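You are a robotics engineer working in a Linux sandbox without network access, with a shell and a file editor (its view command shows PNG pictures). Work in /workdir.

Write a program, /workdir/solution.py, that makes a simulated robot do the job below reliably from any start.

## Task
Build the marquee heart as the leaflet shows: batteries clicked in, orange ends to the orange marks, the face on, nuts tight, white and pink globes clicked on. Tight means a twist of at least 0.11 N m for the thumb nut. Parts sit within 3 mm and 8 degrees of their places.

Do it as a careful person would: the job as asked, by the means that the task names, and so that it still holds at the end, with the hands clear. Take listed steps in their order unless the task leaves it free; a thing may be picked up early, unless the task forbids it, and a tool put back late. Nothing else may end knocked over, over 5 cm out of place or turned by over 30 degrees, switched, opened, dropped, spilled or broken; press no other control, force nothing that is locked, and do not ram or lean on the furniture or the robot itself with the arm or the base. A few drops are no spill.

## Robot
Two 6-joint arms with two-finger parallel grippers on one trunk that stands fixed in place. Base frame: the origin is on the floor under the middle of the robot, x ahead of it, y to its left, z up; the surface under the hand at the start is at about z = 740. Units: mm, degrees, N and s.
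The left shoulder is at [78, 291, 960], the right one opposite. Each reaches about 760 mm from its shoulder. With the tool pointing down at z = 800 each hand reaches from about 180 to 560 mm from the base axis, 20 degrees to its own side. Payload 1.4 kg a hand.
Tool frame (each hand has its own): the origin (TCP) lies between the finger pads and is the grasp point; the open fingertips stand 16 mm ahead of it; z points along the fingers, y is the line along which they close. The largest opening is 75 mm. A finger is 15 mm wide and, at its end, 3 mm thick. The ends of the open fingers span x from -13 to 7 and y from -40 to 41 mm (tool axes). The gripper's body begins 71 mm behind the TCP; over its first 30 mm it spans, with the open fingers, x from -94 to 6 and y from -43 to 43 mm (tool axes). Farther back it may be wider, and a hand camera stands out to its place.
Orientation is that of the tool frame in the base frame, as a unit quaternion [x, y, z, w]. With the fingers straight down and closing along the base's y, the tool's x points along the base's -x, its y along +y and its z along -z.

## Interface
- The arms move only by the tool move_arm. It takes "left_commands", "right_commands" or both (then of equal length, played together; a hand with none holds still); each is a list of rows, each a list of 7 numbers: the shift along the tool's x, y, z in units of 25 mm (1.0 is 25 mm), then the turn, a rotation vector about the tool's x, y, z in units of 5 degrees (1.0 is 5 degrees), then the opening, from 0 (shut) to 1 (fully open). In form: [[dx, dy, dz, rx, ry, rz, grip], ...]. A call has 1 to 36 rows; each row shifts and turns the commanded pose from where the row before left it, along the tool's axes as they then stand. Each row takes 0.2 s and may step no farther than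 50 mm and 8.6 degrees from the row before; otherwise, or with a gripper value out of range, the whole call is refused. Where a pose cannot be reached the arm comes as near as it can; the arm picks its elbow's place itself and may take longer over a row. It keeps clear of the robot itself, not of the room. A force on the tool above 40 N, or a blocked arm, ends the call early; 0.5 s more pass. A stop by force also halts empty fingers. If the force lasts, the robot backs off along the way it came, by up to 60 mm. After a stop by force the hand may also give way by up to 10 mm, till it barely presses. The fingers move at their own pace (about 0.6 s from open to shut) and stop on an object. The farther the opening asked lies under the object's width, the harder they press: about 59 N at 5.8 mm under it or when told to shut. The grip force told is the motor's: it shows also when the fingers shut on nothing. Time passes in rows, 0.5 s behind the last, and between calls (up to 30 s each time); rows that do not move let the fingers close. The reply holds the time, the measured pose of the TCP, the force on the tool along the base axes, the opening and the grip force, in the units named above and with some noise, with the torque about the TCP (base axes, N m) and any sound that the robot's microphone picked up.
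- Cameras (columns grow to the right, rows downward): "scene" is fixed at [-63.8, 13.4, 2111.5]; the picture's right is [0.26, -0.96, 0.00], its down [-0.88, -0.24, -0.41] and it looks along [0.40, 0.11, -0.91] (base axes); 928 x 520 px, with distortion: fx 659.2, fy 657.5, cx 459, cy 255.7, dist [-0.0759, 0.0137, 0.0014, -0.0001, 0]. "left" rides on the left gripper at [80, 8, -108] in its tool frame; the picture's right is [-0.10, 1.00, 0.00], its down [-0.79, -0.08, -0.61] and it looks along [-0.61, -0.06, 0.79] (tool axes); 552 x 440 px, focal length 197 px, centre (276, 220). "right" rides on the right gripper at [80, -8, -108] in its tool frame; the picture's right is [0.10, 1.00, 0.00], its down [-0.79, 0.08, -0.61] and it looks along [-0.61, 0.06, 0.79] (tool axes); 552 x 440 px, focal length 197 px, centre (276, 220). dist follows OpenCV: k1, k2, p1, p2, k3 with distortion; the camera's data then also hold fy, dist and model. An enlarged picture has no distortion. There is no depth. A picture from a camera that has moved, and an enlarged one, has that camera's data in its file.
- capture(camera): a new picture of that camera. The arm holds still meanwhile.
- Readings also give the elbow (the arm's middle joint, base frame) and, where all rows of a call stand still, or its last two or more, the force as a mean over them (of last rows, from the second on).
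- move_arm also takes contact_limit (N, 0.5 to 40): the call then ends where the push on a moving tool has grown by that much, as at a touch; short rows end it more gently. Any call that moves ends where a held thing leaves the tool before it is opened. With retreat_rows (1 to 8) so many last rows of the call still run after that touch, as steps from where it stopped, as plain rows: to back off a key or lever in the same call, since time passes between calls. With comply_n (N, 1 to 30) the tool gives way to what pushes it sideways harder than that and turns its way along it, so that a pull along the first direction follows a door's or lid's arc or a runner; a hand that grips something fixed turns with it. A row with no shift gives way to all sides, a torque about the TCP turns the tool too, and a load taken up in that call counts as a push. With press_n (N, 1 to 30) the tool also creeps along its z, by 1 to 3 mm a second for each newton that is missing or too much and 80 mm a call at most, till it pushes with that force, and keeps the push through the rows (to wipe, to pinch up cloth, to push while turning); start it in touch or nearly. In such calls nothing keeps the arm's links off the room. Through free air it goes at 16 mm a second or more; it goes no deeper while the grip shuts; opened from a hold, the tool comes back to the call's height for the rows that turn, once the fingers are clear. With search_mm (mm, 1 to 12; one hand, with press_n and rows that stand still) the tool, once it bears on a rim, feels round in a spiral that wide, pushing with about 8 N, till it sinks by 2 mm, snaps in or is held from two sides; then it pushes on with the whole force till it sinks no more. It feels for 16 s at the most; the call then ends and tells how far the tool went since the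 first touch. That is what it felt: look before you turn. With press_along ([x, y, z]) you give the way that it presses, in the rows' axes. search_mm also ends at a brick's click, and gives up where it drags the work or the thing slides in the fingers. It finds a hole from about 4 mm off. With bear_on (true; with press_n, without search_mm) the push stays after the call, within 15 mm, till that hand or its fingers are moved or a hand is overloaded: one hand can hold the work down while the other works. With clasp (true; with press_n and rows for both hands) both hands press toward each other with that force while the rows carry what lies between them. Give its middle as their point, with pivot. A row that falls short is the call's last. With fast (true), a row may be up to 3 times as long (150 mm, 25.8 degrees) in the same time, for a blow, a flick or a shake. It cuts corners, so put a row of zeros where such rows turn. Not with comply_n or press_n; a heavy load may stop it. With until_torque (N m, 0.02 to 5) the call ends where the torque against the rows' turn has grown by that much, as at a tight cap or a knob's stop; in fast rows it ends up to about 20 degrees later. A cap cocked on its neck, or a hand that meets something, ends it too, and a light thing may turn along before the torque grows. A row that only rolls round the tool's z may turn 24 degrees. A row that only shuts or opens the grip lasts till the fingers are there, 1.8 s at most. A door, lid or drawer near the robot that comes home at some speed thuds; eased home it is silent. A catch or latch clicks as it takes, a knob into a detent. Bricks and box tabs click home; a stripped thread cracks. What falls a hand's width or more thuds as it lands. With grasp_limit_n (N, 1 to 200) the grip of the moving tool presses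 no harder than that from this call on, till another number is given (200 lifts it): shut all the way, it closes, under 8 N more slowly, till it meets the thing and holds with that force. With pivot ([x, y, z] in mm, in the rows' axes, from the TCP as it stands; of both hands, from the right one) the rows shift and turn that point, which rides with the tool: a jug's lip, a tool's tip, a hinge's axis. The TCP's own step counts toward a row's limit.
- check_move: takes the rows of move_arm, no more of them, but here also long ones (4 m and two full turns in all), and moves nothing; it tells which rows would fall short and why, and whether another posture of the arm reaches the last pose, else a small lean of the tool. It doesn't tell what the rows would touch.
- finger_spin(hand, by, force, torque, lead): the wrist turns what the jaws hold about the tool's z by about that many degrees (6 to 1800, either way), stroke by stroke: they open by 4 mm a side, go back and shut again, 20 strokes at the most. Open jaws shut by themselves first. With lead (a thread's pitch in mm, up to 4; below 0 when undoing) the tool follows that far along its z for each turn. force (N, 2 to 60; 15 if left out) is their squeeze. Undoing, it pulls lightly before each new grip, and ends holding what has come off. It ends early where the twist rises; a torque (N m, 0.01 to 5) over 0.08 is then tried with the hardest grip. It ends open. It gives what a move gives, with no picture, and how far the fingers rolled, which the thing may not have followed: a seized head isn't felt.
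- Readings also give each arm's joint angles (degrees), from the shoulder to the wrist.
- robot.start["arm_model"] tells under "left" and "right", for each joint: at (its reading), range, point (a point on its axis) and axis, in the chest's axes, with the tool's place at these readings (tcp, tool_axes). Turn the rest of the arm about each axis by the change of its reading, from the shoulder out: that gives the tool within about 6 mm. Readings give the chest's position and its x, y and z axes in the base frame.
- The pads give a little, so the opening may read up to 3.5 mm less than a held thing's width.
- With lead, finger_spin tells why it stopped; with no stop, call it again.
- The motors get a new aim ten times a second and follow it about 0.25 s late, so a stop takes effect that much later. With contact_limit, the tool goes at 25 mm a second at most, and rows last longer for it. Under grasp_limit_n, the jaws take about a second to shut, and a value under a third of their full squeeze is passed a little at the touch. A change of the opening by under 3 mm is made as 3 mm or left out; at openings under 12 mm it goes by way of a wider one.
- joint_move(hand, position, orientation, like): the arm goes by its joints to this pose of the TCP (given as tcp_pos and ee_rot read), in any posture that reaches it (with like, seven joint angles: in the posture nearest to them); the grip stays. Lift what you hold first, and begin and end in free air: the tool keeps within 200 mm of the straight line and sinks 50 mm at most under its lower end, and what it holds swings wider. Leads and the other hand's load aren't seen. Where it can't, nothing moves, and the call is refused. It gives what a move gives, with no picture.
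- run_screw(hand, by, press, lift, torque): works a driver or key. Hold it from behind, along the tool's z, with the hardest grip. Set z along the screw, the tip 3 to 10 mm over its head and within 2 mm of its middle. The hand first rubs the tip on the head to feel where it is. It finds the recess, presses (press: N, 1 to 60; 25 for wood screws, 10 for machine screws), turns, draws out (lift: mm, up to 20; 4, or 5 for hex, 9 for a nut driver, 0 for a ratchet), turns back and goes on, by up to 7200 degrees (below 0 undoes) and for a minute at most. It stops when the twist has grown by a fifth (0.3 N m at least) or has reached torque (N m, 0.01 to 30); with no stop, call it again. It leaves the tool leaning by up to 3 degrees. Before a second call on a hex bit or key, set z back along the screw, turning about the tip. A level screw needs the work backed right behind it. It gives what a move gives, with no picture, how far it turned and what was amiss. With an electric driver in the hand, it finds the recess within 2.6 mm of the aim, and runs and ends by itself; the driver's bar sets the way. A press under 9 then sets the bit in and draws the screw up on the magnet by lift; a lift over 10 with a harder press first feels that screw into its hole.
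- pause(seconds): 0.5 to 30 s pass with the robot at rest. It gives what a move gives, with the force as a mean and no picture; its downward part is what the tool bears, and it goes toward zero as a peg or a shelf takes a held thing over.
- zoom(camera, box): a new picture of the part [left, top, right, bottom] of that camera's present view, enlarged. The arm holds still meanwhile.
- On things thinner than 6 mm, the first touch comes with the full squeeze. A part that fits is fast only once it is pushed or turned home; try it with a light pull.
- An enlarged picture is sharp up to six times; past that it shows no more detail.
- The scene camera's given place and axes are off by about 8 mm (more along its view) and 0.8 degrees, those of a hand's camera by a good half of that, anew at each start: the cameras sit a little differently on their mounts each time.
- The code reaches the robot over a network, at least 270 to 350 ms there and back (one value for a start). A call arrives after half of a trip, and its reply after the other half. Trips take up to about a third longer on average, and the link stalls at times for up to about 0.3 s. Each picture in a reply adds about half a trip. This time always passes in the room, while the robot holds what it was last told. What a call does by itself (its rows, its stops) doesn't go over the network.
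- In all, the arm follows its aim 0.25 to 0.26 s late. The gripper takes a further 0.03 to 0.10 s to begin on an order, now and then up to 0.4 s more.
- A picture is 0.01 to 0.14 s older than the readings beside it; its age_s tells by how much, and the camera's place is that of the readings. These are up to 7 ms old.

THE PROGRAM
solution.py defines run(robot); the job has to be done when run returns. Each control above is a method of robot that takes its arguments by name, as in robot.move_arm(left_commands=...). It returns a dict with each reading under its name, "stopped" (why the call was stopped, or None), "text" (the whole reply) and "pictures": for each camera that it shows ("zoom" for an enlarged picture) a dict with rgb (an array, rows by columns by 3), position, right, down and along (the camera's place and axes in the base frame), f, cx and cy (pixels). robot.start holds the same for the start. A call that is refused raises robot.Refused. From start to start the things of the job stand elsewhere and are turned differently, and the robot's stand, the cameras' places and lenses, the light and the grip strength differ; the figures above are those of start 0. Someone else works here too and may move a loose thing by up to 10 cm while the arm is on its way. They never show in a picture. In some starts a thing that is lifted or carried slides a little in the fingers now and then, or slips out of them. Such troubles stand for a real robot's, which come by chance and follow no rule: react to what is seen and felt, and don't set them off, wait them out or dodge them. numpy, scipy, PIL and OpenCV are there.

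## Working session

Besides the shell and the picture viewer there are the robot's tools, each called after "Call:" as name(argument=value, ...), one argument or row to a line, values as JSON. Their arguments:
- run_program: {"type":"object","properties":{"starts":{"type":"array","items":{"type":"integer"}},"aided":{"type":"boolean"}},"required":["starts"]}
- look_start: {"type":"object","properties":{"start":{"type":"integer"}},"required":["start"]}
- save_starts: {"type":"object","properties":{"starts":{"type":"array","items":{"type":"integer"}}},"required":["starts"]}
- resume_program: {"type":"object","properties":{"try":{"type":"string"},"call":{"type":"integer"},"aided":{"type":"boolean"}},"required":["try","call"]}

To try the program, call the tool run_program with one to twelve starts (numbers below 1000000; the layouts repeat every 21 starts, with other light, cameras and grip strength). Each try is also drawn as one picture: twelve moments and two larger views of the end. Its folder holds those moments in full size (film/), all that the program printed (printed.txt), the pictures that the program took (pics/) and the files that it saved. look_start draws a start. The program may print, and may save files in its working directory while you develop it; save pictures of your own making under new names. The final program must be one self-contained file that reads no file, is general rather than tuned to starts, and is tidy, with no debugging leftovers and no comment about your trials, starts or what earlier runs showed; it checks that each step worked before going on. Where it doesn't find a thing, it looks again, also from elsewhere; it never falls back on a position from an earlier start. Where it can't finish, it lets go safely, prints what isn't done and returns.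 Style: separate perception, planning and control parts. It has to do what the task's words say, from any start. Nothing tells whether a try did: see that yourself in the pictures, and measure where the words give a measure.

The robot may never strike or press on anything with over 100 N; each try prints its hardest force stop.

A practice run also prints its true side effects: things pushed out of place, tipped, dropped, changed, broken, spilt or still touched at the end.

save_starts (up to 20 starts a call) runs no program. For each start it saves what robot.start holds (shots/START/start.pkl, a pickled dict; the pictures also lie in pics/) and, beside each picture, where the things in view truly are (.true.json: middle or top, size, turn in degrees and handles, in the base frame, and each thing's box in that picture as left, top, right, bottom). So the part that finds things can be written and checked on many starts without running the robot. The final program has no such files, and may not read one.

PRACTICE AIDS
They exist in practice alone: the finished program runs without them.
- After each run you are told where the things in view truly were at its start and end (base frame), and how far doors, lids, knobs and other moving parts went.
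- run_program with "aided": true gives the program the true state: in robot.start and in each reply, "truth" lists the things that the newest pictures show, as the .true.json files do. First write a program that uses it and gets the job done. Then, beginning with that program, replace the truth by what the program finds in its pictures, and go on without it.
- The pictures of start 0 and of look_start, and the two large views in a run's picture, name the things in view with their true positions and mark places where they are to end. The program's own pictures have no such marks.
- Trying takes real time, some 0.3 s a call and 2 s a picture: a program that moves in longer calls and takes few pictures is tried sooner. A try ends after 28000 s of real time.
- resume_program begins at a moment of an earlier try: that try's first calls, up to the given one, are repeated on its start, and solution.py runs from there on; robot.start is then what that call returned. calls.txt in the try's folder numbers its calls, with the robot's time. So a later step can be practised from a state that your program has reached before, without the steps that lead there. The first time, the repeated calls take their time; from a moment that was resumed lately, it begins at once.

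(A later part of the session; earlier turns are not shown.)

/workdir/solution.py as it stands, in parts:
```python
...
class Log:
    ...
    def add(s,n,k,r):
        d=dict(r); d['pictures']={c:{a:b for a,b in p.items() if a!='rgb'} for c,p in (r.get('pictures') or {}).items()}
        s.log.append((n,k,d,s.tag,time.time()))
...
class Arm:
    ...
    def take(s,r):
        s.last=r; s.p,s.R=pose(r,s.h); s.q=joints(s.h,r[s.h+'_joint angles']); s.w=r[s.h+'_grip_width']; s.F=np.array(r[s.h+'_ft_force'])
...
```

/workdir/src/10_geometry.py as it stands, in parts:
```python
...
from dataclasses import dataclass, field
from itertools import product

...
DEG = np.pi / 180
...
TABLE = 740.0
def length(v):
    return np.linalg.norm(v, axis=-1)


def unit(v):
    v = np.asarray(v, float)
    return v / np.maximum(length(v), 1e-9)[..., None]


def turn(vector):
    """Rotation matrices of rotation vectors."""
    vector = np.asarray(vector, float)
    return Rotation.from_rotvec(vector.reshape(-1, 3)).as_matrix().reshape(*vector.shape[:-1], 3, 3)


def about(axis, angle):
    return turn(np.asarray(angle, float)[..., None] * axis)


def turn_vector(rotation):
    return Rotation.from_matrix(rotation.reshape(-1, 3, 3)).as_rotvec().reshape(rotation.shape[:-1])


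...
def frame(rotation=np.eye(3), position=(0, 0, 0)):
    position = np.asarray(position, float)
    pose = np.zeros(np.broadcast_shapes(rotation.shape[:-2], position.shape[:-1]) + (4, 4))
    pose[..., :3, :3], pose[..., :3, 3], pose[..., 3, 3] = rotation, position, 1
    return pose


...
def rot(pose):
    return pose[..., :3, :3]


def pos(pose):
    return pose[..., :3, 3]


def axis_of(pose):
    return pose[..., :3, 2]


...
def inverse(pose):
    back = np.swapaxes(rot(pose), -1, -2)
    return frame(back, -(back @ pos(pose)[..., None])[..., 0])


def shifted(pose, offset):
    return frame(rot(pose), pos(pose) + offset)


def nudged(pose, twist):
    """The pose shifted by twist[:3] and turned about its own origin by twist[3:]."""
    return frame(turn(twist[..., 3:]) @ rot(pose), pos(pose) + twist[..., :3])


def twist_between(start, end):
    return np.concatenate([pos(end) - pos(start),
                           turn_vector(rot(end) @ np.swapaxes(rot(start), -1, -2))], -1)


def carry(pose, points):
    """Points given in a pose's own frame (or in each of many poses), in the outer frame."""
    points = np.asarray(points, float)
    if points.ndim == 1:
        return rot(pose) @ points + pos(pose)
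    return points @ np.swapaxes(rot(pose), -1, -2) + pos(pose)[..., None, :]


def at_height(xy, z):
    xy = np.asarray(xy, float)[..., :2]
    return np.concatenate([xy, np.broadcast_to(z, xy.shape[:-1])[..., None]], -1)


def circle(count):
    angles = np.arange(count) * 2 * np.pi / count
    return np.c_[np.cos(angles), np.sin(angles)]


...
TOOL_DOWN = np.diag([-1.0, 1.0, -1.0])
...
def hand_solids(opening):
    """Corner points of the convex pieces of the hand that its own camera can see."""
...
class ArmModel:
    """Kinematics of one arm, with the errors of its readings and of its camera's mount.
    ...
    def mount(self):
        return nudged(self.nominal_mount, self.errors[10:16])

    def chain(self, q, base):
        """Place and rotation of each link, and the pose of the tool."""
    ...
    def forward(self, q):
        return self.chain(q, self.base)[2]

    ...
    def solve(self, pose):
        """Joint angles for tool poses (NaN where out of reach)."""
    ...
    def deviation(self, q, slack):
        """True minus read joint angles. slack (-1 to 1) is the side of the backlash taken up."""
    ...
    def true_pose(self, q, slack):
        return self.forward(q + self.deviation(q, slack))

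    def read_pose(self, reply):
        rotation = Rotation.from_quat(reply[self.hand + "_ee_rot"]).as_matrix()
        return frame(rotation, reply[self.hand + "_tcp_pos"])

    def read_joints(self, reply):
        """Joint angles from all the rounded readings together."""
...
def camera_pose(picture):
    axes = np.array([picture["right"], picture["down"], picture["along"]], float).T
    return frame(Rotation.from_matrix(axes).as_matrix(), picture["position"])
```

View /tmp/m1.png

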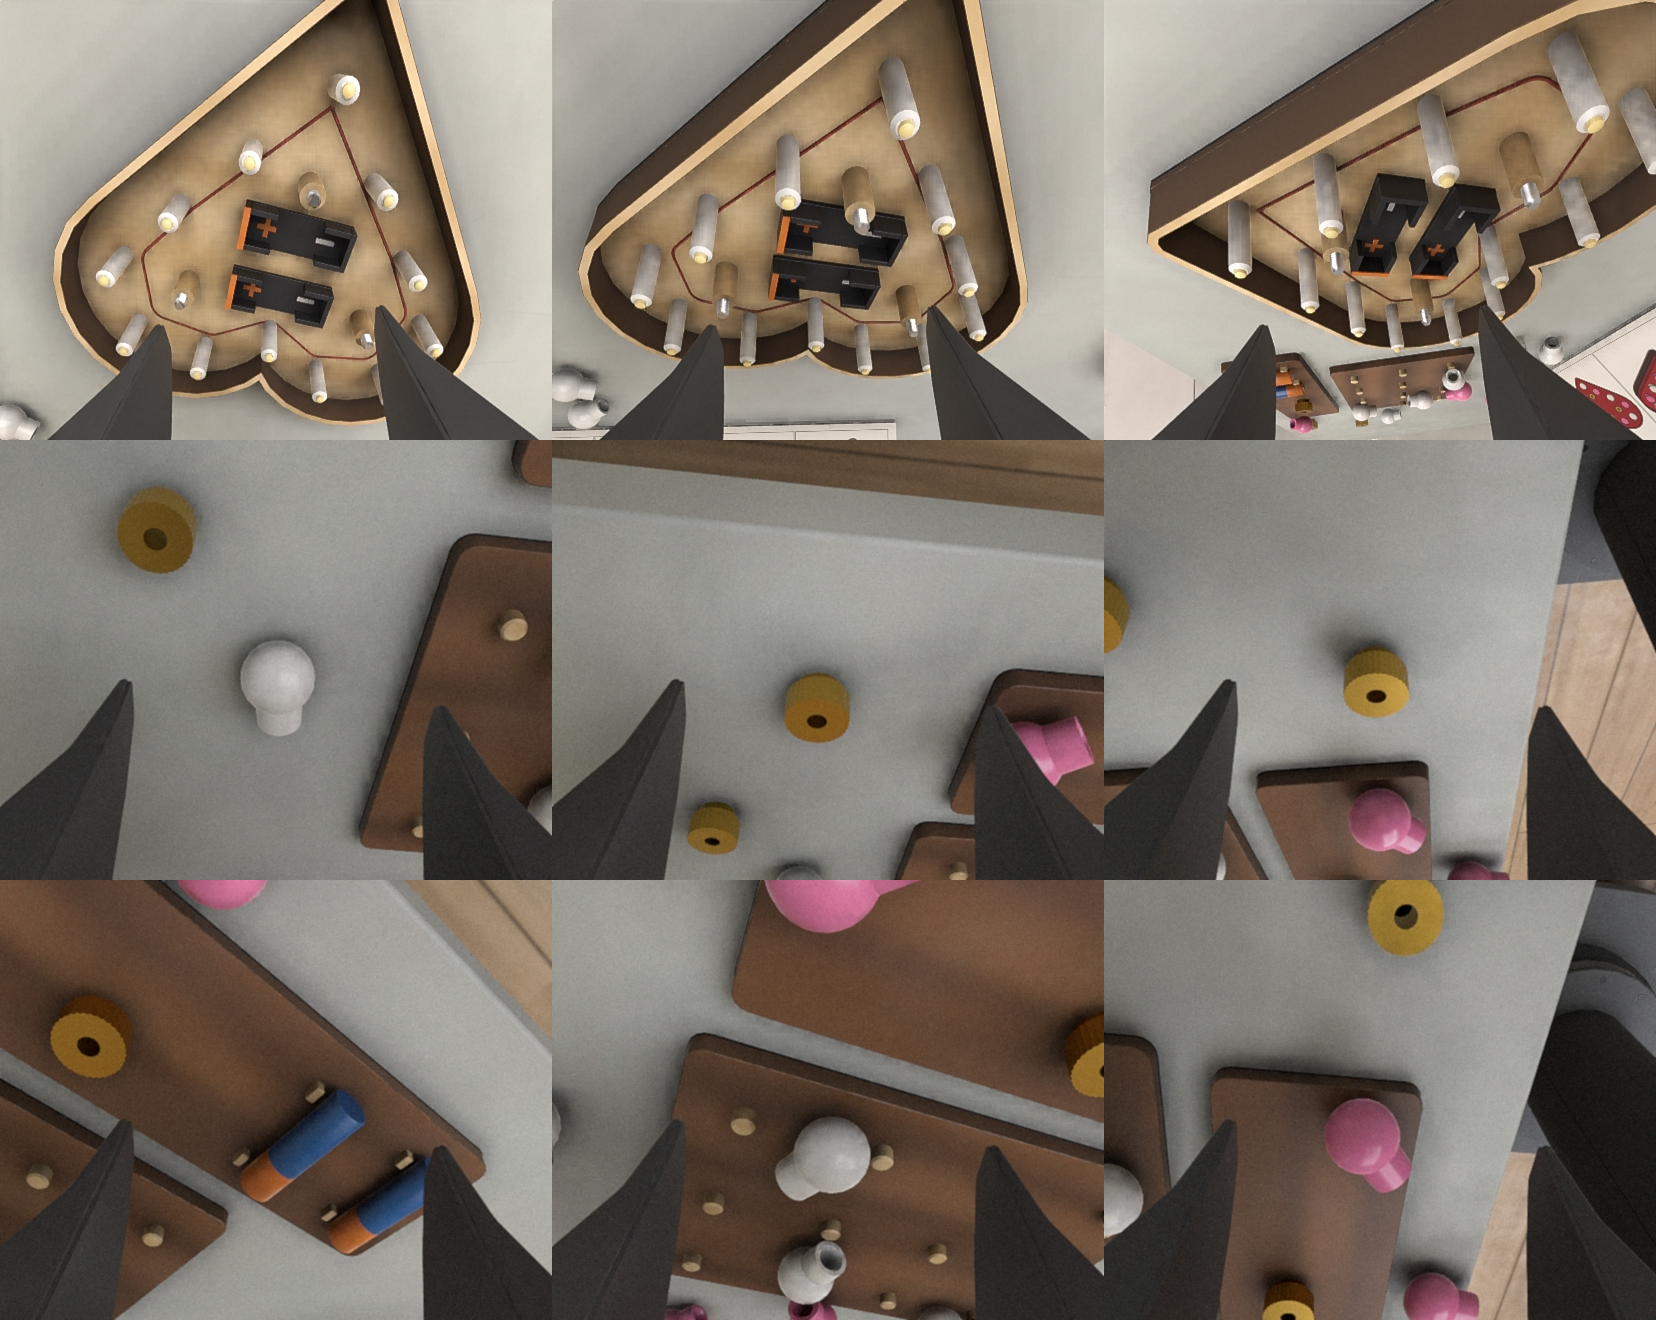

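View /tmp/m2.png

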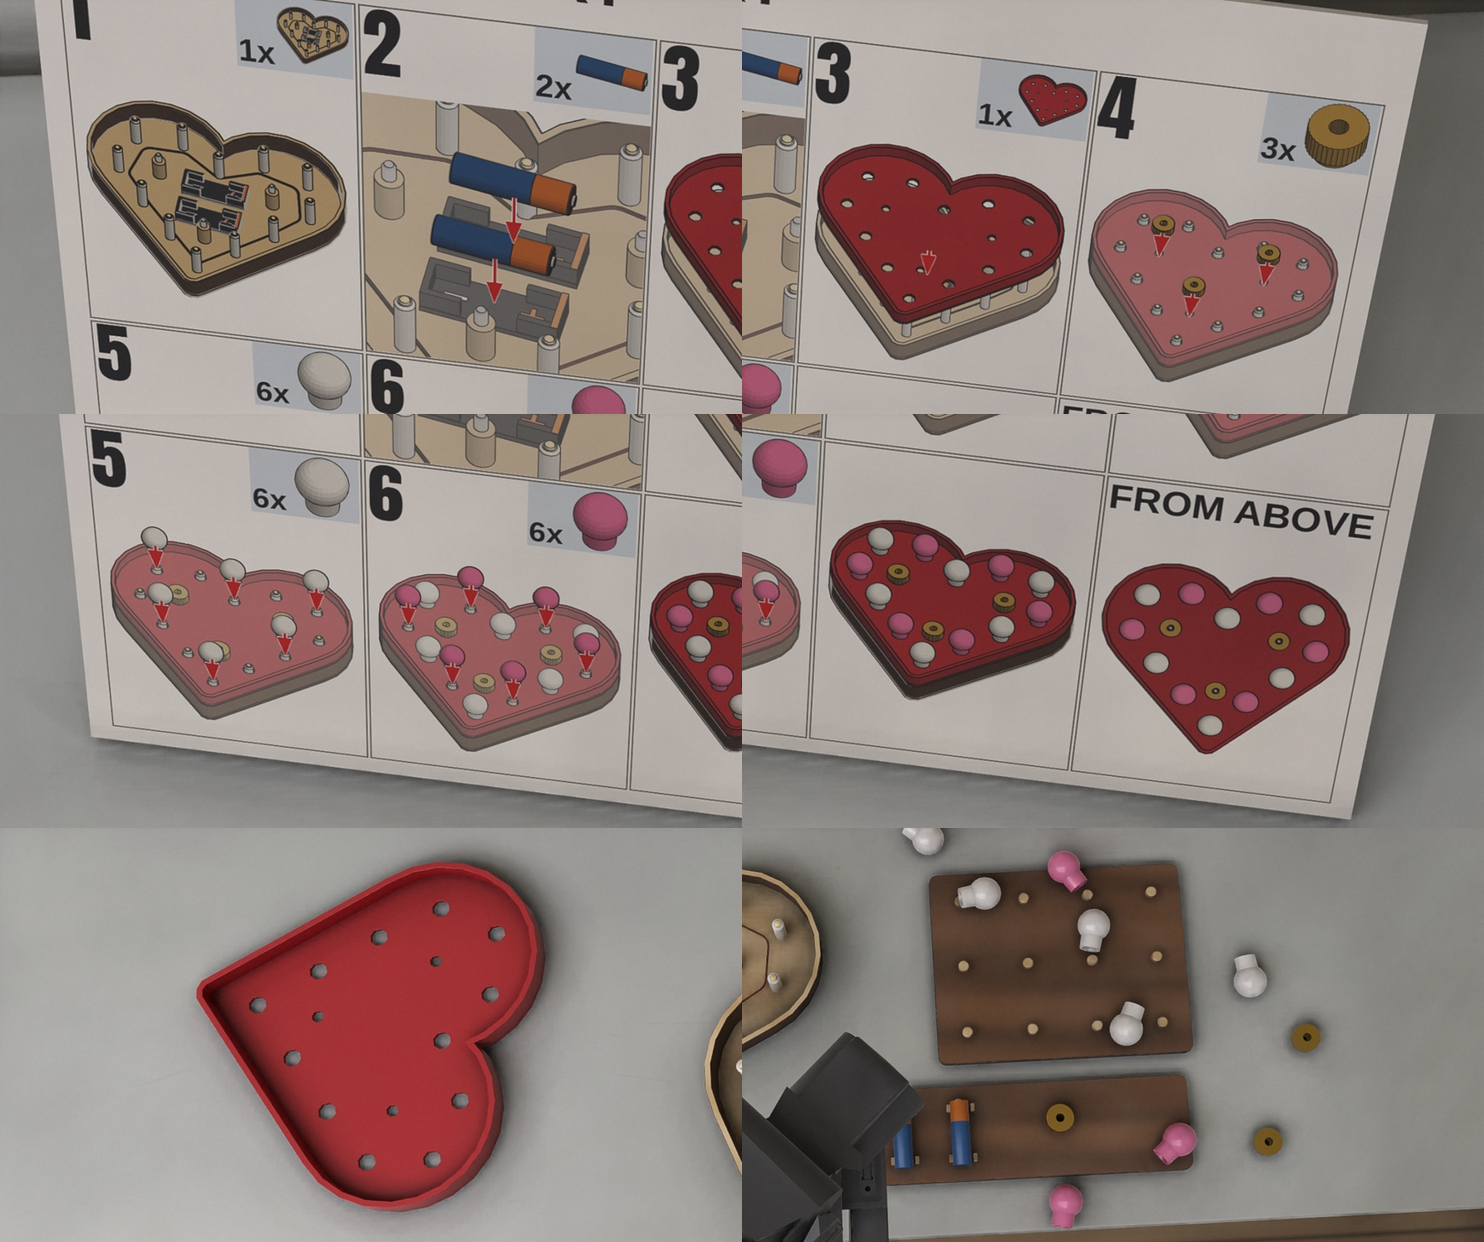

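```bash
cd /workdir; df -h . | tail -1; ls runs/007_start12/pics | head -8; head -12 runs/007_start12/calls.txt | cut -c1-160; cat > /tmp/a.py <<'E'
exec(open('/workdir/src/10_geometry.py').read())
import pickle,glob
from PIL import Image
np.set_printoptions(precision=2,suppress=True,linewidth=200)
a=np.array(Image.open('runs/007_start12/side1.png')); 
for f in sorted(glob.glob('runs/007_start12/pics/*.png'))[:5]:
    b=np.array(Image.open(f)); print(f,b.shape, a.shape==b.shape and (a==b).all())
for run in ('006_start1','006_start10','006_start20'):
    log=pickle.load(open(f'runs/{run}/log.pkl','rb'))
    st=log[0][2]; m=ArmModel('left',st); cmd=m.read_pose(st); D=[];L=[];Q=[];last=None;dp=[]
    for n,k,r,tag,t in log[1:]:
        if n=='move_arm' and 'left_commands' in k:
            P=[cmd]
            for row in k['left_commands']:
                cmd=cmd@frame(turn(np.array(row[3:6])*5*DEG),np.array(row[:3])*25)
                if any(row[:6]): P.append(cmd)
            last=m.read_pose(r); q=m.read_joints(r); qs=m.solve(np.array(P))
            if len(P)>1: D.append((qs[-1]-qs[-2])/DEG); L.append((qs[-1]-q)/DEG); Q.append(q)
        elif n in('zoom','capture') and k['camera']=='left':
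            p=list(r['pictures'].values())[0]; tw=twist_between(last@m.nominal_mount,camera_pose(p)); dp.append(np.r_[tw[:3],tw[3:]/DEG])
    D,L,Q=map(np.array,(D,L,Q)); print(run,len(D),'pic-vs-reply',np.std(dp,0),np.abs(dp).max(0))
    for j in range(6):
        g=abs(D[:,j])>0.5; A=np.c_[np.ones(g.sum()),np.sign(D[g,j]),D[g,j]]; c=np.linalg.lstsq(A,L[g,j],rcond=None)[0]; print('  j',j+1,g.sum(),c,np.std(A@c-L[g,j]).round(2))
print(log[1][2]['text'][:900])
E
python /tmp/a.py
```

```text
/dev/vda        252G  1.6G   80G   2% /
000_left.json
000_left.png
000_right.json
000_right.png
000_scene.json
000_scene.png
003_zoom.json
003_zoom.png
1 3.3 s move_arm
2 5.0 s move_arm
3 5.3 s zoom
4 6.1 s zoom
5 7.9 s move_arm
6 9.6 s move_arm
7 10.0 s zoom
8 11.7 s move_arm
9 13.3 s move_arm
10 13.7 s zoom
11 17.4 s move_arm
12 19.0 s move_arm
runs/007_start12/pics/000_left.png (440, 552, 3) False
runs/007_start12/pics/000_right.png (440, 552, 3) False
runs/007_start12/pics/000_scene.png (520, 928, 3) False
runs/007_start12/pics/003_zoom.png (518, 928, 3) True
runs/007_start12/pics/005_zoom.png (518, 928, 3) False
006_start1 40 pic-vs-reply [0.66 0.5  0.28 0.09 0.1  0.07] [1.6  1.23 0.97 0.24 0.26 0.18]
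  j 1 30 [-0.01  0.19 -0.02] 0.08
  j 2 34 [ 0.22  0.81 -0.02] 0.3
  j 3 37 [-0.37  0.52 -0.01] 0.46
  j 4 34 [0.23 0.26 0.01] 0.36
  j 5 28 [ 0.11  0.35 -0.  ] 0.11
  j 6 40 [-0.09  0.3   0.  ] 0.14
006_start10 40 pic-vs-reply [0.56 0.42 0.3  0.07 0.08 0.06] [1.28 1.31 0.88 0.21 0.25 0.21]
  j 1 26 [0.04 0.2  0.01] 0.12
  j 2 39 [-0.04  0.64  0.02] 0.42
  j 3 37 [ 0.32  0.52 -0.01] 0.5
  j 4 35 [-0.47  0.37 -0.03] 0.41
  j 5 26 [-0.01  0.35  0.03] 0.16
  j 6 40 [0.06 0.26 0.01] 0.15
006_start20 40 pic-vs-reply [0.52 0.78 0.28 0.12 0.08 0.08] [1.2  1.79 0.62 0.3  0.25 0.24]
  j 1 28 [0.04 0.17 0.03] 0.15
  j 2 38 [0.14 0.6  0.02] 0.23
  j 3 34 [0.14 0.3  0.03] 0.29
  j 4 34 [-0.38  0.16  0.02] 0.29
  j 5 22 [-0.03  0.3   0.03] 0.15
  j 6 38 [0.01 0.12 0.02] 0.15
time: 3.8
left_tcp_pos: [420.2, 461.8, 836.0]
left_ee_rot: [0.891, -0.455, 0.002, -0.006]
left_ft_force: [-1.0, -1.1, 0.7]
left_wrist_torque: [-0.01, 0.02, 0.01]
left_grip_width: 75.1
left_grasp_force: 0.0
left_joint angles: [-30.5, 31.5, 0.0, 97.8, 50.1, 90.1, 95.4]
left_elbow: [196.2, 380.1, 1185.1]
right_tcp_pos: [347.9, -183.5, 958.4]
right_ee_rot: [-0.003, 1.0, 0.003, -0.001]
right_ft_force: [-0.5, 0.3, 0.1]
right_wrist_torque: [0.0, -0.02, 0.0]
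right_grip_width: 75.1
right_grasp_force: 0.1
right_joint angles: [19.2, 17.6, 0.0, 89.1, 73.3, 89.6, 18.9]
right_elbow: [153.9, -267.0, 1212.0]
left joints allow a turn about the tool's z of: [220.0, -20.0]
chest position: [-0.0, 0.0, 960.1]
chest axes: [[1.0, 0.0, 0.0], [0.0, 1.0, 0.0], [0.0, 0.0, 1.0]]
```

```bash
cd /workdir; cat > tools/build.sh <<'E'
#!/bin/bash
# build.sh [dev files...]  -> solution.py (src only when no argument is given)
cd /workdir
python - "$@" <<'P'
import sys,glob
parts=[open(f).read().strip('\n') for f in sorted(glob.glob('src/*.py'))+sys.argv[1:]]
open('solution.py','w').write('\n\n\n'.join(parts)+'\n')
compile(open('solution.py').read(),'solution.py','exec')
P
E
chmod +x tools/build.sh
cat > src/20_perception.py <<'E'
# ======================================================================================
# Perception
# ======================================================================================

PICTURE = np.array([552, 440])


class View:
    """A hand camera's picture, with the state of the arm that took it."""

    def __init__(self, picture, model, q, slack, opening):
        self.model, self.q, self.slack, self.opening = model, q, slack, opening
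        self.f, self.centre = picture["f"], np.array([picture["cx"], picture["cy"]]) - 0.5
        self.rgb = np.asarray(picture["rgb"], np.uint8)
        self.place()

    def place(self):
        """Works out where the picture was taken, by the arm's model as it now stands."""
        self.tool = self.model.true_pose(self.q, self.slack)
        self.camera = self.tool @ self.model.mount
E
cat > src/30_planning.py <<'E'
# ======================================================================================
# Planning
# ======================================================================================

GRID_ORIGIN, GRID_SHAPE = np.array([60, -680]), (840, 1480)  # the table's map: 1 mm cells, x by y
WALL = 255  # on the map, this height stands for any height


class Failed(Exception):
    """A step can't be done the way it was tried."""


@cache
def hand_points(opening):
    """Points all over the hand, closest together at the fingertips."""
    solids = hand_solids(opening) + [
        np.array(list(product((-98, -70), (-47, 47), (-68, -119))), float),
        np.array(list(product((66, 102), (-26, 26), (-98, -136))), float),
        np.array(list(product((-84, -4), (-40, 40), (-150, -200))), float)]
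    points = []
    for solid in solids:
        spacing = 2.5 if solid[:, 2].max() > 0 else 7 if solid[:, 2].max() > -20 else 16
        shares = np.linspace(0, 1, 16)[:, None, None, None]
        cloud = (solid + shares * (solid[:, None] - solid)).reshape(-1, 3)
        points += [solid, cloud[np.unique(np.round(cloud / spacing), axis=0, return_index=True)[1]]]
    return np.concatenate(points)


class Relief:
    """The height of all that stands on the table, for keeping the hand clear of it."""

    MARGINS = (1, 2, 3, 5, 8, 12, 18)

    def __init__(self, ground, solids):
        heights = np.zeros(GRID_SHAPE, np.uint8)
        for solid in sorted(solids, key=lambda corners: corners[:, 2].max()):
            cells = np.round(8 * (solid[:, :2] - GRID_ORIGIN)[:, ::-1]).astype(np.int32)
            cv2.fillConvexPoly(heights, cv2.convexHull(cells), round(solid[:, 2].max() - TABLE), shift=3)
        heights = np.maximum(heights, ground)
        self.layers = []
        for step in np.diff((0,) + self.MARGINS):
            disc = cv2.getStructuringElement(cv2.MORPH_ELLIPSE, (2 * step + 1,) * 2)
            heights = cv2.add(cv2.dilate(heights, disc), int(step))
            self.layers.append(heights.ravel())

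    def clearance(self, poses, points):
        """For each pose, the widest of the margins that its points keep (0 if none)."""
        result = []
        for some in np.array_split(poses, len(poses) // 200 + 1):
            placed = carry(some, points)
            cells = np.round(placed[..., :2] - GRID_ORIGIN).astype(int)
            cells = np.ravel_multi_index((cells[..., 0], cells[..., 1]), GRID_SHAPE, mode="clip")
            above = np.minimum(placed[..., 2] - TABLE, WALL - 1)
            result.append(sum((above >= layer[cells]).all(-1) for layer in self.layers))
        return np.take((0,) + self.MARGINS, np.concatenate(result))


def tool_turns(tilts, directions=12, headings=24):
    """Orientations of the tool: all headings, leant over by these degrees in all directions."""
    leans = np.concatenate([at_height(circle(directions if tilt else 1), 0) * tilt * DEG for tilt in tilts])
    spins = about(Z, np.arange(headings) * 2 * np.pi / headings) @ TOOL_DOWN
    return (turn(leans)[:, None] @ spins).reshape(-1, 3, 3)


def anchored(rotations, point, place):
    """The poses with these rotations that bring a point of the tool to this place."""
    return frame(rotations, place - rotations @ np.asarray(point, float))


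def line(start, goal, step):
    """Poses from start to goal (without start), a step of so many mm apart."""
    twist = twist_between(start, goal)
    count = int(max(length(twist[:3]), 300 * length(twist[3:])) / step) + 1
    return nudged(start, np.arange(1, count + 1)[:, None] / count * twist)


def paced(path, step):
    """Picks one pose for each row of a move from a dense path, slowing down toward its ends."""
    twists = twist_between(path[:-1], path[1:])
    gone = np.cumsum(np.maximum(length(twists[:, :3]), 300 * length(twists[:, 3:])))
    steps = np.minimum(step, 7 + 0.9 * np.minimum(gone, gone[-1] - gone))
    rows = np.cumsum(np.diff(gone, prepend=0) / steps)
    marks = np.linspace(0, rows[-1], int(rows[-1]) + 2)[1:-1]
    return path[np.r_[np.searchsorted(rows, marks) + 1, -1]]


def route(model, relief, points, start, goal):
    """A dense path of the tool: up as far as needed, across, and down."""
    ends = model.solve(np.array([start, goal]))
    if np.isnan(ends).any():
        raise Failed("the place is out of reach")
    shares = np.linspace(0, 1, 3 + int(np.abs(ends[1] - ends[0]).sum() / (2 * DEG)))[:, None]
    swung = model.forward(ends[0] + shares * (ends[1] - ends[0]))
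    straight = frame(rot(swung), pos(start) + shares * (pos(goal) - pos(start)))
    for across, height in product((straight, swung), range(20, 240, 8)):
        across = frame(rot(across), np.maximum(pos(across), (-np.inf, -np.inf, TABLE + height)))
        path = np.concatenate([[start], line(start, across[0], 3), across, line(across[-1], goal, 3)])
        leeway = model.leeway(path)
        if leeway.min() >= min(leeway[0] - 1, 0) and relief.clearance(across, points).min() >= 12:
            return path
    raise Failed("there is no free way")


def zoom_box(model, lens, tool, points, least=184):
    """The part of the hand camera's picture that holds these points."""
    seen = carry(inverse(tool @ model.mount), points)
    pixels = seen[:, :2] / np.maximum(seen[:, 2:], 1) * lens["f"] + (lens["cx"], lens["cy"])
    low, high = np.clip([pixels.min(0), pixels.max(0)], 0, PICTURE)
    size = PICTURE * np.clip(((high - low) / PICTURE).max(), least / PICTURE[0], 1)
    corner = np.clip((low + high - size) / 2, 0, PICTURE - size)
    return [round(v) for v in np.r_[corner, corner + size]]
E
cat > src/40_control.py <<'E'
# ======================================================================================
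# Control
# ======================================================================================


class Arm:
    """Moves one arm to true poses, allowing for the errors of its readings and for its friction."""

    def __init__(self, robot, hand):
        self.robot, self.hand = robot, hand
        self.model = ArmModel(hand, robot.start)
        self.lens = robot.start["pictures"][hand]
        self.friction = np.array([0.22, 0.7, 0.5, 0.3, 0.33, 0.28]) * DEG
        self.slack = np.zeros(6)
        self.q = self.aim = self.model.read_joints(robot.start)  # read and commanded joint angles
        self.doubt = np.ones(6)  # how far the next reading may revise the commanded angles
        self.grip = 1.0
        self.note(robot.start)

    @property
    def pose(self):
        return self.model.true_pose(self.q, self.slack)

    def moved_to(self, q):
        self.slack = np.clip(self.slack + (q - self.q) / self.model.BACKLASH, -1, 1)
        self.q = q

    def note(self, reply):
        self.reply = reply
        self.moved_to(self.model.read_joints(reply))
        self.opening = reply[self.hand + "_grip_width"]
        self.force = np.array(reply[self.hand + "_ft_force"])

    def send(self, rows, **options):
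        for first in range(0, len(rows), 36):
            commands = [[*map(float, row), self.grip] for row in rows[first:first + 36]]
            reply = self.robot.move_arm(**{self.hand + "_commands": commands}, **options)
            if reply["stopped"]:
                break
        return reply

    def rows_through(self, aims):
        poses = self.model.chain(np.array([self.aim, *aims]), self.model.nominal_base)[2]
        poses = np.concatenate([poses[:1]] + [line(a, b, 44.5) for a, b in zip(poses, poses[1:])])
        steps = inverse(poses[:-1]) @ poses[1:]
        return np.c_[pos(steps) / 25, turn_vector(rot(steps)) / (5 * DEG)]

    def follow(self, poses, **options):
        """Runs through these poses, one a row. Returns why the move was stopped, if it was."""
        goals = self.model.solve(np.asarray(poses))
        if np.isnan(goals).any():
            raise Failed("the place is out of reach")
        goals -= self.model.deviation(goals - self.model.errors[:6], 0)
        q, slack, aims, track = self.q, self.slack, [], []
        for goal in goals:
            miss = goal + self.model.BACKLASH * slack - q
            way = np.sign(miss) * (np.abs(miss) > 0.03 * DEG)
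            slack = np.where(way, way, slack)
            q = np.where(way, goal + self.model.BACKLASH * slack, q)
            aims.append(q + way * self.friction)
            track.append(q)
        reply = self.send(self.rows_through(aims), **options)
        self.aim = aims[-1]
        reached = self.model.read_joints(reply)
        if reply["stopped"]:
            self.aim, self.doubt = reached, np.ones(6)
        else:
            self.learn(np.array(track) + np.linspace(0, reached - q, len(track) + 1)[1:], way)
        self.note(reply)
        return reply["stopped"]

    def learn(self, track, way):
        """Joints that slid up to the end of a move show their friction and where the command stands."""
        slid = np.zeros(6)
        for q in track:
            slid = 0.7 * slid + q - self.q
            self.moved_to(q)
        sliding = slid * way > 0.3 * DEG
        surplus = sliding * (self.aim - self.q - way * self.friction)
        self.friction += 0.06 * (self.doubt < 0.4) * np.clip(way * surplus, -0.3 * DEG, 0.3 * DEG)
        self.aim = self.aim - self.doubt * surplus
        self.aim = np.clip(self.aim, self.q - self.friction - 0.6 * DEG, self.q + self.friction + 0.6 * DEG)
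        self.doubt = np.where(sliding, np.maximum(self.doubt / (1 + self.doubt), 0.25), self.doubt)

    def look(self, points=None, least=184):
        """A picture, enlarged to show these points if any are given."""
        if points is None:
            picture = self.robot.capture(camera=self.hand)["pictures"][self.hand]
        else:
            box = zoom_box(self.model, self.lens, self.pose, points, least)
            picture = self.robot.zoom(camera=self.hand, box=box)["pictures"]["zoom"]
        tool = camera_pose(picture) @ inverse(self.model.nominal_mount)
        self.q = self.model.solve(shifted(tool, self.model.base - self.model.nominal_base))
        return View(picture, self.model, self.q, self.slack, self.opening)
E
sed -i 's/^from itertools import product/from functools import cache\nfrom itertools import product/' src/10_geometry.py
cat > dev/load.py <<'E'
import glob as _g
for _f in sorted(_g.glob('/workdir/src/*.py')): exec(compile(open(_f).read(),_f,'exec'))
import pickle, json, time, os, sys
from PIL import Image
np.set_printoptions(precision=2,suppress=True,linewidth=200)
E
cat > /tmp/a.py <<'E'
exec(open('/workdir/dev/load.py').read())
st=pickle.load(open('shots/0/start.pkl','rb'))
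print(len(hand_points(40)))
print(json.load(open(sorted(_g.glob('shots/0/pics/*scene.true.json'))[0])).__repr__()[:900])
for h in ('left','right'):
    m=ArmModel(h,st); s=m.sign
    for q in ([10*s,-25,110,80,0,0],[0,-35,115,80,0,0],[20*s,-10,115,70,0,0]):
        P=m.forward(np.array(q)*DEG); pl=m.chain(np.array(q)*DEG,m.base)[0]; print(h,q,pos(P),axis_of(P),'elbow',pl[2],'cam',pos(P@m.mount))
m=ArmModel('left',st)
for tilt in (0,20,35,50,65):
  for H in (280,350,420):
    ok=[x for x in range(150,800,25) if m.leeway(anchored(about(Y,-tilt*DEG)@TOOL_DOWN,pos(m.mount),np.array([x,250,TABLE+H])))>3]
    print(tilt,H,ok[:1],ok[-1:])
E
python /tmp/a.py
```

```text
1270
{'time_s': 0.0, 'things': [{'name': 'heart back box', 'centre': [556.0, 187.0, 758.0], 'size': [236.0, 214.0, 37.0], 'yaw': 93.0, 'tilt': 0, 'foot_top_z': [740.0, 777.0], 'box': [435, 218, 503, 308]}, {'name': 'red heart face', 'centre': [478.0, 476.0, 749.0], 'size': [236.0, 214.0, 18.0], 'yaw': 71.0, 'tilt': 0, 'foot_top_z': [740.0, 758.0], 'box': [271, 224, 363, 313]}, {'name': 'white globe', 'centre': [335.0, 189.0, 752.0], 'size': [24.0, 24.0, 32.0], 'yaw': 165.0, 'tilt': 75, 'foot_top_z': [736.0, 767.0], 'box': [424, 340, 435, 355]}, {'name': 'pink globe', 'centre': [493.0, -180.0, 760.0], 'size': [24.0, 24.0, 32.0], 'yaw': 10.0, 'tilt': 91, 'foot_top_z': [748.0, 773.0]}, {'name': 'white globe', 'centre': [470.0, 33.0, 752.0], 'size': [24.0, 24.0, 32.0], 'yaw': 81.0, 'tilt': 75, 'foot_top_z': [736.0, 767.0], 'box': [503, 305, 518, 316]}, {'name': 'pink globe', 'centre': [401.0, -79
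left [10, -25, 110, 80, 0, 0] [ 224.42  328.99 1036.89] [ 0.25  0.04 -0.97] elbow [ -30.18  284.1  1199.27] cam [ 120.33  319.36 1120.24]
left [0, -35, 115, 80, 0, 0] [ 200.28  300.   1037.03] [ 0.34  0.   -0.94] elbow [ -71.42  300.   1176.26] cam [  89.22  308.59 1110.98]
left [20, -10, 115, 70, 0, 0] [251.18 369.58 971.31] [ 0.08  0.03 -1.  ] elbow [  35.72  291.16 1219.99] cam [ 165.43  347.51 1071.49]
right [-10, -25, 110, 80, 0, 0] [ 224.42 -328.99 1036.89] [ 0.25 -0.04 -0.97] elbow [ -30.18 -284.1  1199.27] cam [ 119.98 -319.17 1119.78]
right [0, -35, 115, 80, 0, 0] [ 200.28 -300.   1037.03] [ 0.34  0.   -0.94] elbow [ -71.42 -300.   1176.26] cam [  88.88 -308.46 1110.49]
right [-20, -10, 115, 70, 0, 0] [ 251.18 -369.58  971.31] [ 0.08 -0.03 -1.  ] elbow [  35.72 -291.16 1219.99] cam [ 165.04 -347.24 1071.1 ]
0 280 [150] [400]
0 350 [150] [325]
0 420 [] []
20 280 [150] [450]
20 350 [150] [400]
20 420 [150] [300]
35 280 [150] [500]
35 350 [150] [450]
35 420 [150] [375]
50 280 [150] [550]
50 350 [150] [500]
50 420 [150] [425]
65 280 [150] [600]
65 350 [150] [550]
65 420 [150] [500]
```

```bash
cd /workdir; cat > dev/log.py <<'E'
import pickle, time, traceback
np.set_printoptions(precision=2,suppress=True,linewidth=200)
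LOG=[]; TAG=[None]
def dbg(*a):
    with open('dbg.txt','a') as f: print(f'[{len(LOG)-1}]',*a,file=f)
class Log:
    def __init__(s,robot): s.r=robot; s.start=robot.start; s.Refused=robot.Refused; s.add('start',{},robot.start)
    def add(s,n,k,r):
        d=dict(r); d['pictures']={c:{a:b for a,b in p.items() if a!='rgb'} for c,p in (r.get('pictures') or {}).items()}
        LOG.append(dict(name=n,args=k,reply=d,tag=TAG[0],real=time.time()))
        if r.get('stopped'): dbg('STOPPED',r['stopped'])
        for key in r:
            if 'sound' in key or 'heard' in key: dbg('SOUND',r[key])
        if len(LOG)%50==0: s.save()
    def __getattr__(s,n):
        def f(**k):
            r=getattr(s.r,n)(**k); s.add(n,k,r); return r
        return f
    def save(s): pickle.dump(LOG,open('log.pkl','wb'))
_look=Arm.look
def _look2(s,*a,**k):
    v=_look(s,*a,**k); v.n=len(LOG)-1
    LOG[-1]['view']=dict(hand=s.hand,q=v.q,slack=v.slack,opening=v.opening,errors=s.model.errors.copy()); return v
Arm.look=_look2
_follow=Arm.follow
def _follow2(s,poses,*a,**k):
    r=_follow(s,poses,*a,**k); e=twist_between(np.asarray(poses)[-1],s.pose)
    LOG[-1]['move']=dict(hand=s.hand,miss=e,friction=s.friction.copy(),aim=s.aim,q=s.q,pose=s.pose,goal=np.asarray(poses)[-1]); return r
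Arm.follow=_follow2
_run=globals().get('run')
def run(robot):
    robot=Log(robot)
    try: globals().get('main',_run)(robot)
    except Exception: dbg(traceback.format_exc()); raise
    finally: robot.save()
E
cat > dev/e6.py <<'E'
def main(robot):
    L,R=Arm(robot,'left'),Arm(robot,'right'); T=robot.start['truth']
    things=[t for t in T if 'globe' in t['name'] or 'batt' in t['name']]
    far=max(max(t['centre'][0] for t in things),560)
    gx,gy=np.indices(GRID_SHAPE)+GRID_ORIGIN[:,None,None]
    ground=np.clip((gx-far-20)/0.3,0,255); ground[(gy<-590)|((gx<110)&(abs(gy)<250))]=255
    relief=Relief(np.maximum(ground,40).astype(np.uint8),[]); pts=hand_points(75)
    def go(A,P): A.follow(np.concatenate([paced(route(A.model,relief,pts,A.pose,P),40),[P]]))
    def park(A): go(A,A.model.forward(np.array([15*A.model.sign,-20,112,78,0,0])*DEG))
    box=np.array([t for t in T if 'back' in t['name']][0]['centre']); face=np.array([t for t in T if 'face' in t['name']][0]['centre'])
    park(R); rng=np.random.default_rng(0)
    for A,ys in ((L,(420,190)),(R,(-60,-320))):
        m=A.model
        for i,y in enumerate(ys):
            for x,t in ((210,0),(330,5),(400,22))[::1-2*i]:
                go(A,anchored(about(Y,-t*DEG)@TOOL_DOWN,pos(m.mount),np.array([x,y,TABLE+320])))
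                TAG[0]='wide'; A.look(); TAG[0]='survey'; A.look(carry(A.pose@m.mount,np.array([[0,-110,197.]])),276)
                for t in LOG[-1]['reply'].get('truth') or []:
                    if 'nut' in t['name'] and all(length(np.subtract(t['centre'],u['centre']))>3 for u in things): things.append(t)
        for name,c,count in (('box',box,8),('face',face,3 if A is L else 0)):
            Rs=tool_turns((0,12,24,36,48)); d=unit([-0.36,0,0.93])
            P=np.concatenate([anchored(Rs,pos(m.mount)+d*h,c) for h in (215,290,370)]); cost=np.repeat([0,.5,1.],len(Rs))
            ok=(m.leeway(P)>6)&((rot(P)@d)[:,2]<-np.cos(48*DEG)); P,cost=P[ok],cost[ok]
            ok=relief.clearance(P,pts)>=18; P,cost=P[ok],cost[ok]; Q=m.solve(P)*[2,2,2,1.5,1.5,0.7]
            chosen=[int(np.argmin((rot(P)@d)[:,2]+abs(cost-.5)*.1))]
            while len(chosen)<count: chosen.append(int(np.argmax(length(Q[:,None]-Q[chosen]).min(1)-0.5*cost)))
            dbg(A.hand,name,len(P),cost[chosen])
            order=chosen[:min(1,count)]
            while len(order)<count: order.append(min((k for k in chosen if k not in order),key=lambda k:length(Q[k]-Q[order[-1]])))
            for k in order:
                go(A,P[k]); TAG[0]=name; A.look(c+at_height(circle(12)*135,0))
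        mine=[t for t in things if (t['centre'][1]>0)==(A is L)]; rng.shuffle(mine); mine.sort(key=lambda t:'nut' not in t['name'])
        for t in sorted(mine[:9],key=lambda t:t['centre'][1]):
            c=np.array(t['centre']); P=anchored(tool_turns((0,15,30,45)),(-28,0,75),c); P=P[m.leeway(P)>6]
            if len(P): P=P[relief.clearance(P,pts)>=12]
            if not len(P): continue
            k=np.argmin(length(m.solve(P)-A.q)+rng.random(len(P))*2)
            go(A,P[k]); TAG[0]=t; A.look(c[None])
        park(A)
E
tools/build.sh dev/log.py dev/e6.py
```

```text
(no output)
```

Call:
run_program(
  starts=[0,3],
  aided=true,
)

```text
start 0: the program crashed; ended at 102 s after 59 calls; force stops 0; side effects: none; picture: runs/010_start0/film.png
truly, at the start (base frame, mm): heart back box middle [556.0, 187.0, 758.0], turned 93.0 degrees; red heart face middle [478.0, 476.0, 749.0], turned 71.0 degrees; white globe middle [335.0, 189.0, 752.0], turned 165.0 degrees; pink globe middle [493.0, -180.0, 760.0], turned 10.0 degrees; white globe middle [470.0, 33.0, 752.0], turned 81.0 degrees; pink globe middle [401.0, -79.0, 760.0], turned 93.0 degrees; white globe middle [396.0, 126.0, 752.0], turned 163.0 degrees; pink globe middle [421.0, -294.0, 752.0], turned -86.0 degrees; white globe middle [330.0, -107.0, 752.0], turned -143.0 degrees; pink globe middle [362.0, -216.0, 752.0], turned -124.0 degrees; white globe middle [377.0, 256.0, 752.0], turned -19.0 degrees; pink globe middle [356.0, -269.0, 752.0], turned -180.0 degrees; white globe middle [742.0, -119.0, 752.0], turned -42.0 degrees; pink globe middle [500.0, -37.0, 759.0], turned -5.0 degrees; battery middle [386.0, 19.0, 755.0], turned 0.0 degrees; battery middle [386.0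, -25.0, 755.0], turned 0.0 degrees
truly, at the end (base frame, mm): heart back box middle [556.0, 187.0, 758.0], turned 93.0 degrees; red heart face middle [478.0, 476.0, 749.0], turned 71.0 degrees; white globe middle [335.0, 189.0, 752.0], turned 165.0 degrees; pink globe middle [493.0, -180.0, 760.0], turned 10.0 degrees; white globe middle [470.0, 33.0, 752.0], turned 81.0 degrees; pink globe middle [401.0, -79.0, 760.0], turned 93.0 degrees; white globe middle [396.0, 126.0, 752.0], turned 163.0 degrees; pink globe middle [421.0, -294.0, 752.0], turned -86.0 degrees; white globe middle [330.0, -107.0, 752.0], turned -143.0 degrees; pink globe middle [362.0, -216.0, 752.0], turned -124.0 degrees; white globe middle [377.0, 256.0, 752.0], turned -19.0 degrees; pink globe middle [356.0, -269.0, 752.0], turned -180.0 degrees; white globe middle [742.0, -119.0, 752.0], turned -42.0 degrees; pink globe middle [500.0, -37.0, 759.0], turned -5.0 degrees; battery middle [386.0, 19.0, 755.0], turned 0.0 degrees; battery middle [386.0, -25.0, 755.0], turned 0.0 degrees
Traceback (most recent call last):
  File "solution.py", line 572, in run
    try: globals().get('main',_run)(robot)
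         ~~~~~~~~~~~~~~~~~~~~~~~~~~^^^^^^^
  File "solution.py", line 592, in main
    go(A,anchored(about(Y,-t*DEG)@TOOL_DOWN,pos(m.mount),np.array([x,y,TABLE+320])))
    ~~^^^^^^^^^^^^^^^^^^^^^^^^^^^^^^^^^^^^^^^^^^^^^^^^^^^^^^^^^^^^^^^^^^^^^^^^^^^^^^
  File "solution.py", line 584, in go
    def go(A,P): A.follow(np.concatenate([paced(route(A.model,relief,pts,A.pose,P),40),[P]]))
                                                ~~~~~^^^^^^^^^^^^^^^^^^^^^^^^^^^^^
  File "solution.py", line 421, in route
    raise Failed("the place is out of reach")
<run_path>.Failed: the place is out of reach

start 3: the program crashed; ended at 99 s after 54 calls; force stops 0; side effects: none; picture: runs/010_start3/film.png
truly, at the start (base frame, mm): heart back box middle [465.0, 140.0, 758.0], turned -90.0 degrees; red heart face middle [515.0, 477.0, 749.0], turned -109.0 degrees; white globe middle [629.0, -310.0, 752.0], turned -36.0 degrees; pink globe middle [706.0, 39.0, 752.0], turned 19.0 degrees; white globe middle [361.0, -271.0, 752.0], turned -52.0 degrees; pink globe middle [477.0, -68.0, 759.0], turned 144.0 degrees; white globe middle [431.0, -77.0, 758.0], turned 48.0 degrees; pink globe middle [535.0, -175.0, 760.0], turned -68.0 degrees; white globe middle [693.0, -205.0, 752.0], turned -66.0 degrees; pink globe middle [634.0, -229.0, 752.0], turned -174.0 degrees; white globe middle [419.0, -248.0, 751.0], turned 18.0 degrees; pink globe middle [619.0, 187.0, 752.0], turned 38.0 degrees; white globe middle [460.0, -162.0, 760.0], turned 116.0 degrees; pink globe middle [331.0, 34.0, 752.0], turned -4.0 degrees; battery middle [386.0, 19.0, 755.0], turned 0.0 degrees; battery middle [386.0, -25.0, 755.0], turned 0.0 degrees
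truly, at the end (base frame, mm): heart back box middle [465.0, 140.0, 758.0], turned -90.0 degrees; red heart face middle [515.0, 477.0, 749.0], turned -109.0 degrees; white globe middle [629.0, -310.0, 752.0], turned -36.0 degrees; pink globe middle [706.0, 39.0, 752.0], turned 19.0 degrees; white globe middle [361.0, -271.0, 752.0], turned -52.0 degrees; pink globe middle [477.0, -68.0, 759.0], turned 144.0 degrees; white globe middle [431.0, -77.0, 758.0], turned 48.0 degrees; pink globe middle [535.0, -175.0, 760.0], turned -68.0 degrees; white globe middle [693.0, -205.0, 752.0], turned -66.0 degrees; pink globe middle [634.0, -229.0, 752.0], turned -174.0 degrees; white globe middle [419.0, -248.0, 751.0], turned 18.0 degrees; pink globe middle [619.0, 187.0, 752.0], turned 38.0 degrees; white globe middle [460.0, -162.0, 760.0], turned 116.0 degrees; pink globe middle [331.0, 34.0, 752.0], turned -4.0 degrees; battery middle [386.0, 19.0, 755.0], turned 0.0 degrees; battery middle [386.0, -25.0, 755.0], turned 0.0 degrees
Traceback (most recent call last):
  File "solution.py", line 572, in run
    try: globals().get('main',_run)(robot)
         ~~~~~~~~~~~~~~~~~~~~~~~~~~^^^^^^^
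  File "solution.py", line 592, in main
    go(A,anchored(about(Y,-t*DEG)@TOOL_DOWN,pos(m.mount),np.array([x,y,TABLE+320])))
    ~~^^^^^^^^^^^^^^^^^^^^^^^^^^^^^^^^^^^^^^^^^^^^^^^^^^^^^^^^^^^^^^^^^^^^^^^^^^^^^^
  File "solution.py", line 584, in go
    def go(A,P): A.follow(np.concatenate([paced(route(A.model,relief,pts,A.pose,P),40),[P]]))
                                                ~~~~~^^^^^^^^^^^^^^^^^^^^^^^^^^^^^
  File "solution.py", line 421, in route
    raise Failed("the place is out of reach")
<run_path>.Failed: the place is out of reach
```

```bash
cd /workdir; python - <<'E'
s=open('dev/e6.py').read()
old=s[s.index("            for x,t in ((210,0)"):s.index("                TAG[0]='wide'")]
new='''            for x in (290,450,630)[::1-2*i]:
                Rs=tool_turns((0,8,16,24,32,40)); d=m.mount[:3,:3]@unit([0,-100,197.]); P=anchored(Rs,pos(m.mount)+d*(330+(x>500)*60),np.array([x,y,TABLE]))
                P=P[m.leeway(P)>5]; go(A,P[np.argmin((rot(P)@d)[:,2]-0.3*P[:,1,1])])
'''
open('dev/e6.py','w').write(s.replace(old,new))
E
tools/build.sh dev/log.py dev/e6.py
```

```text
(no output)
```

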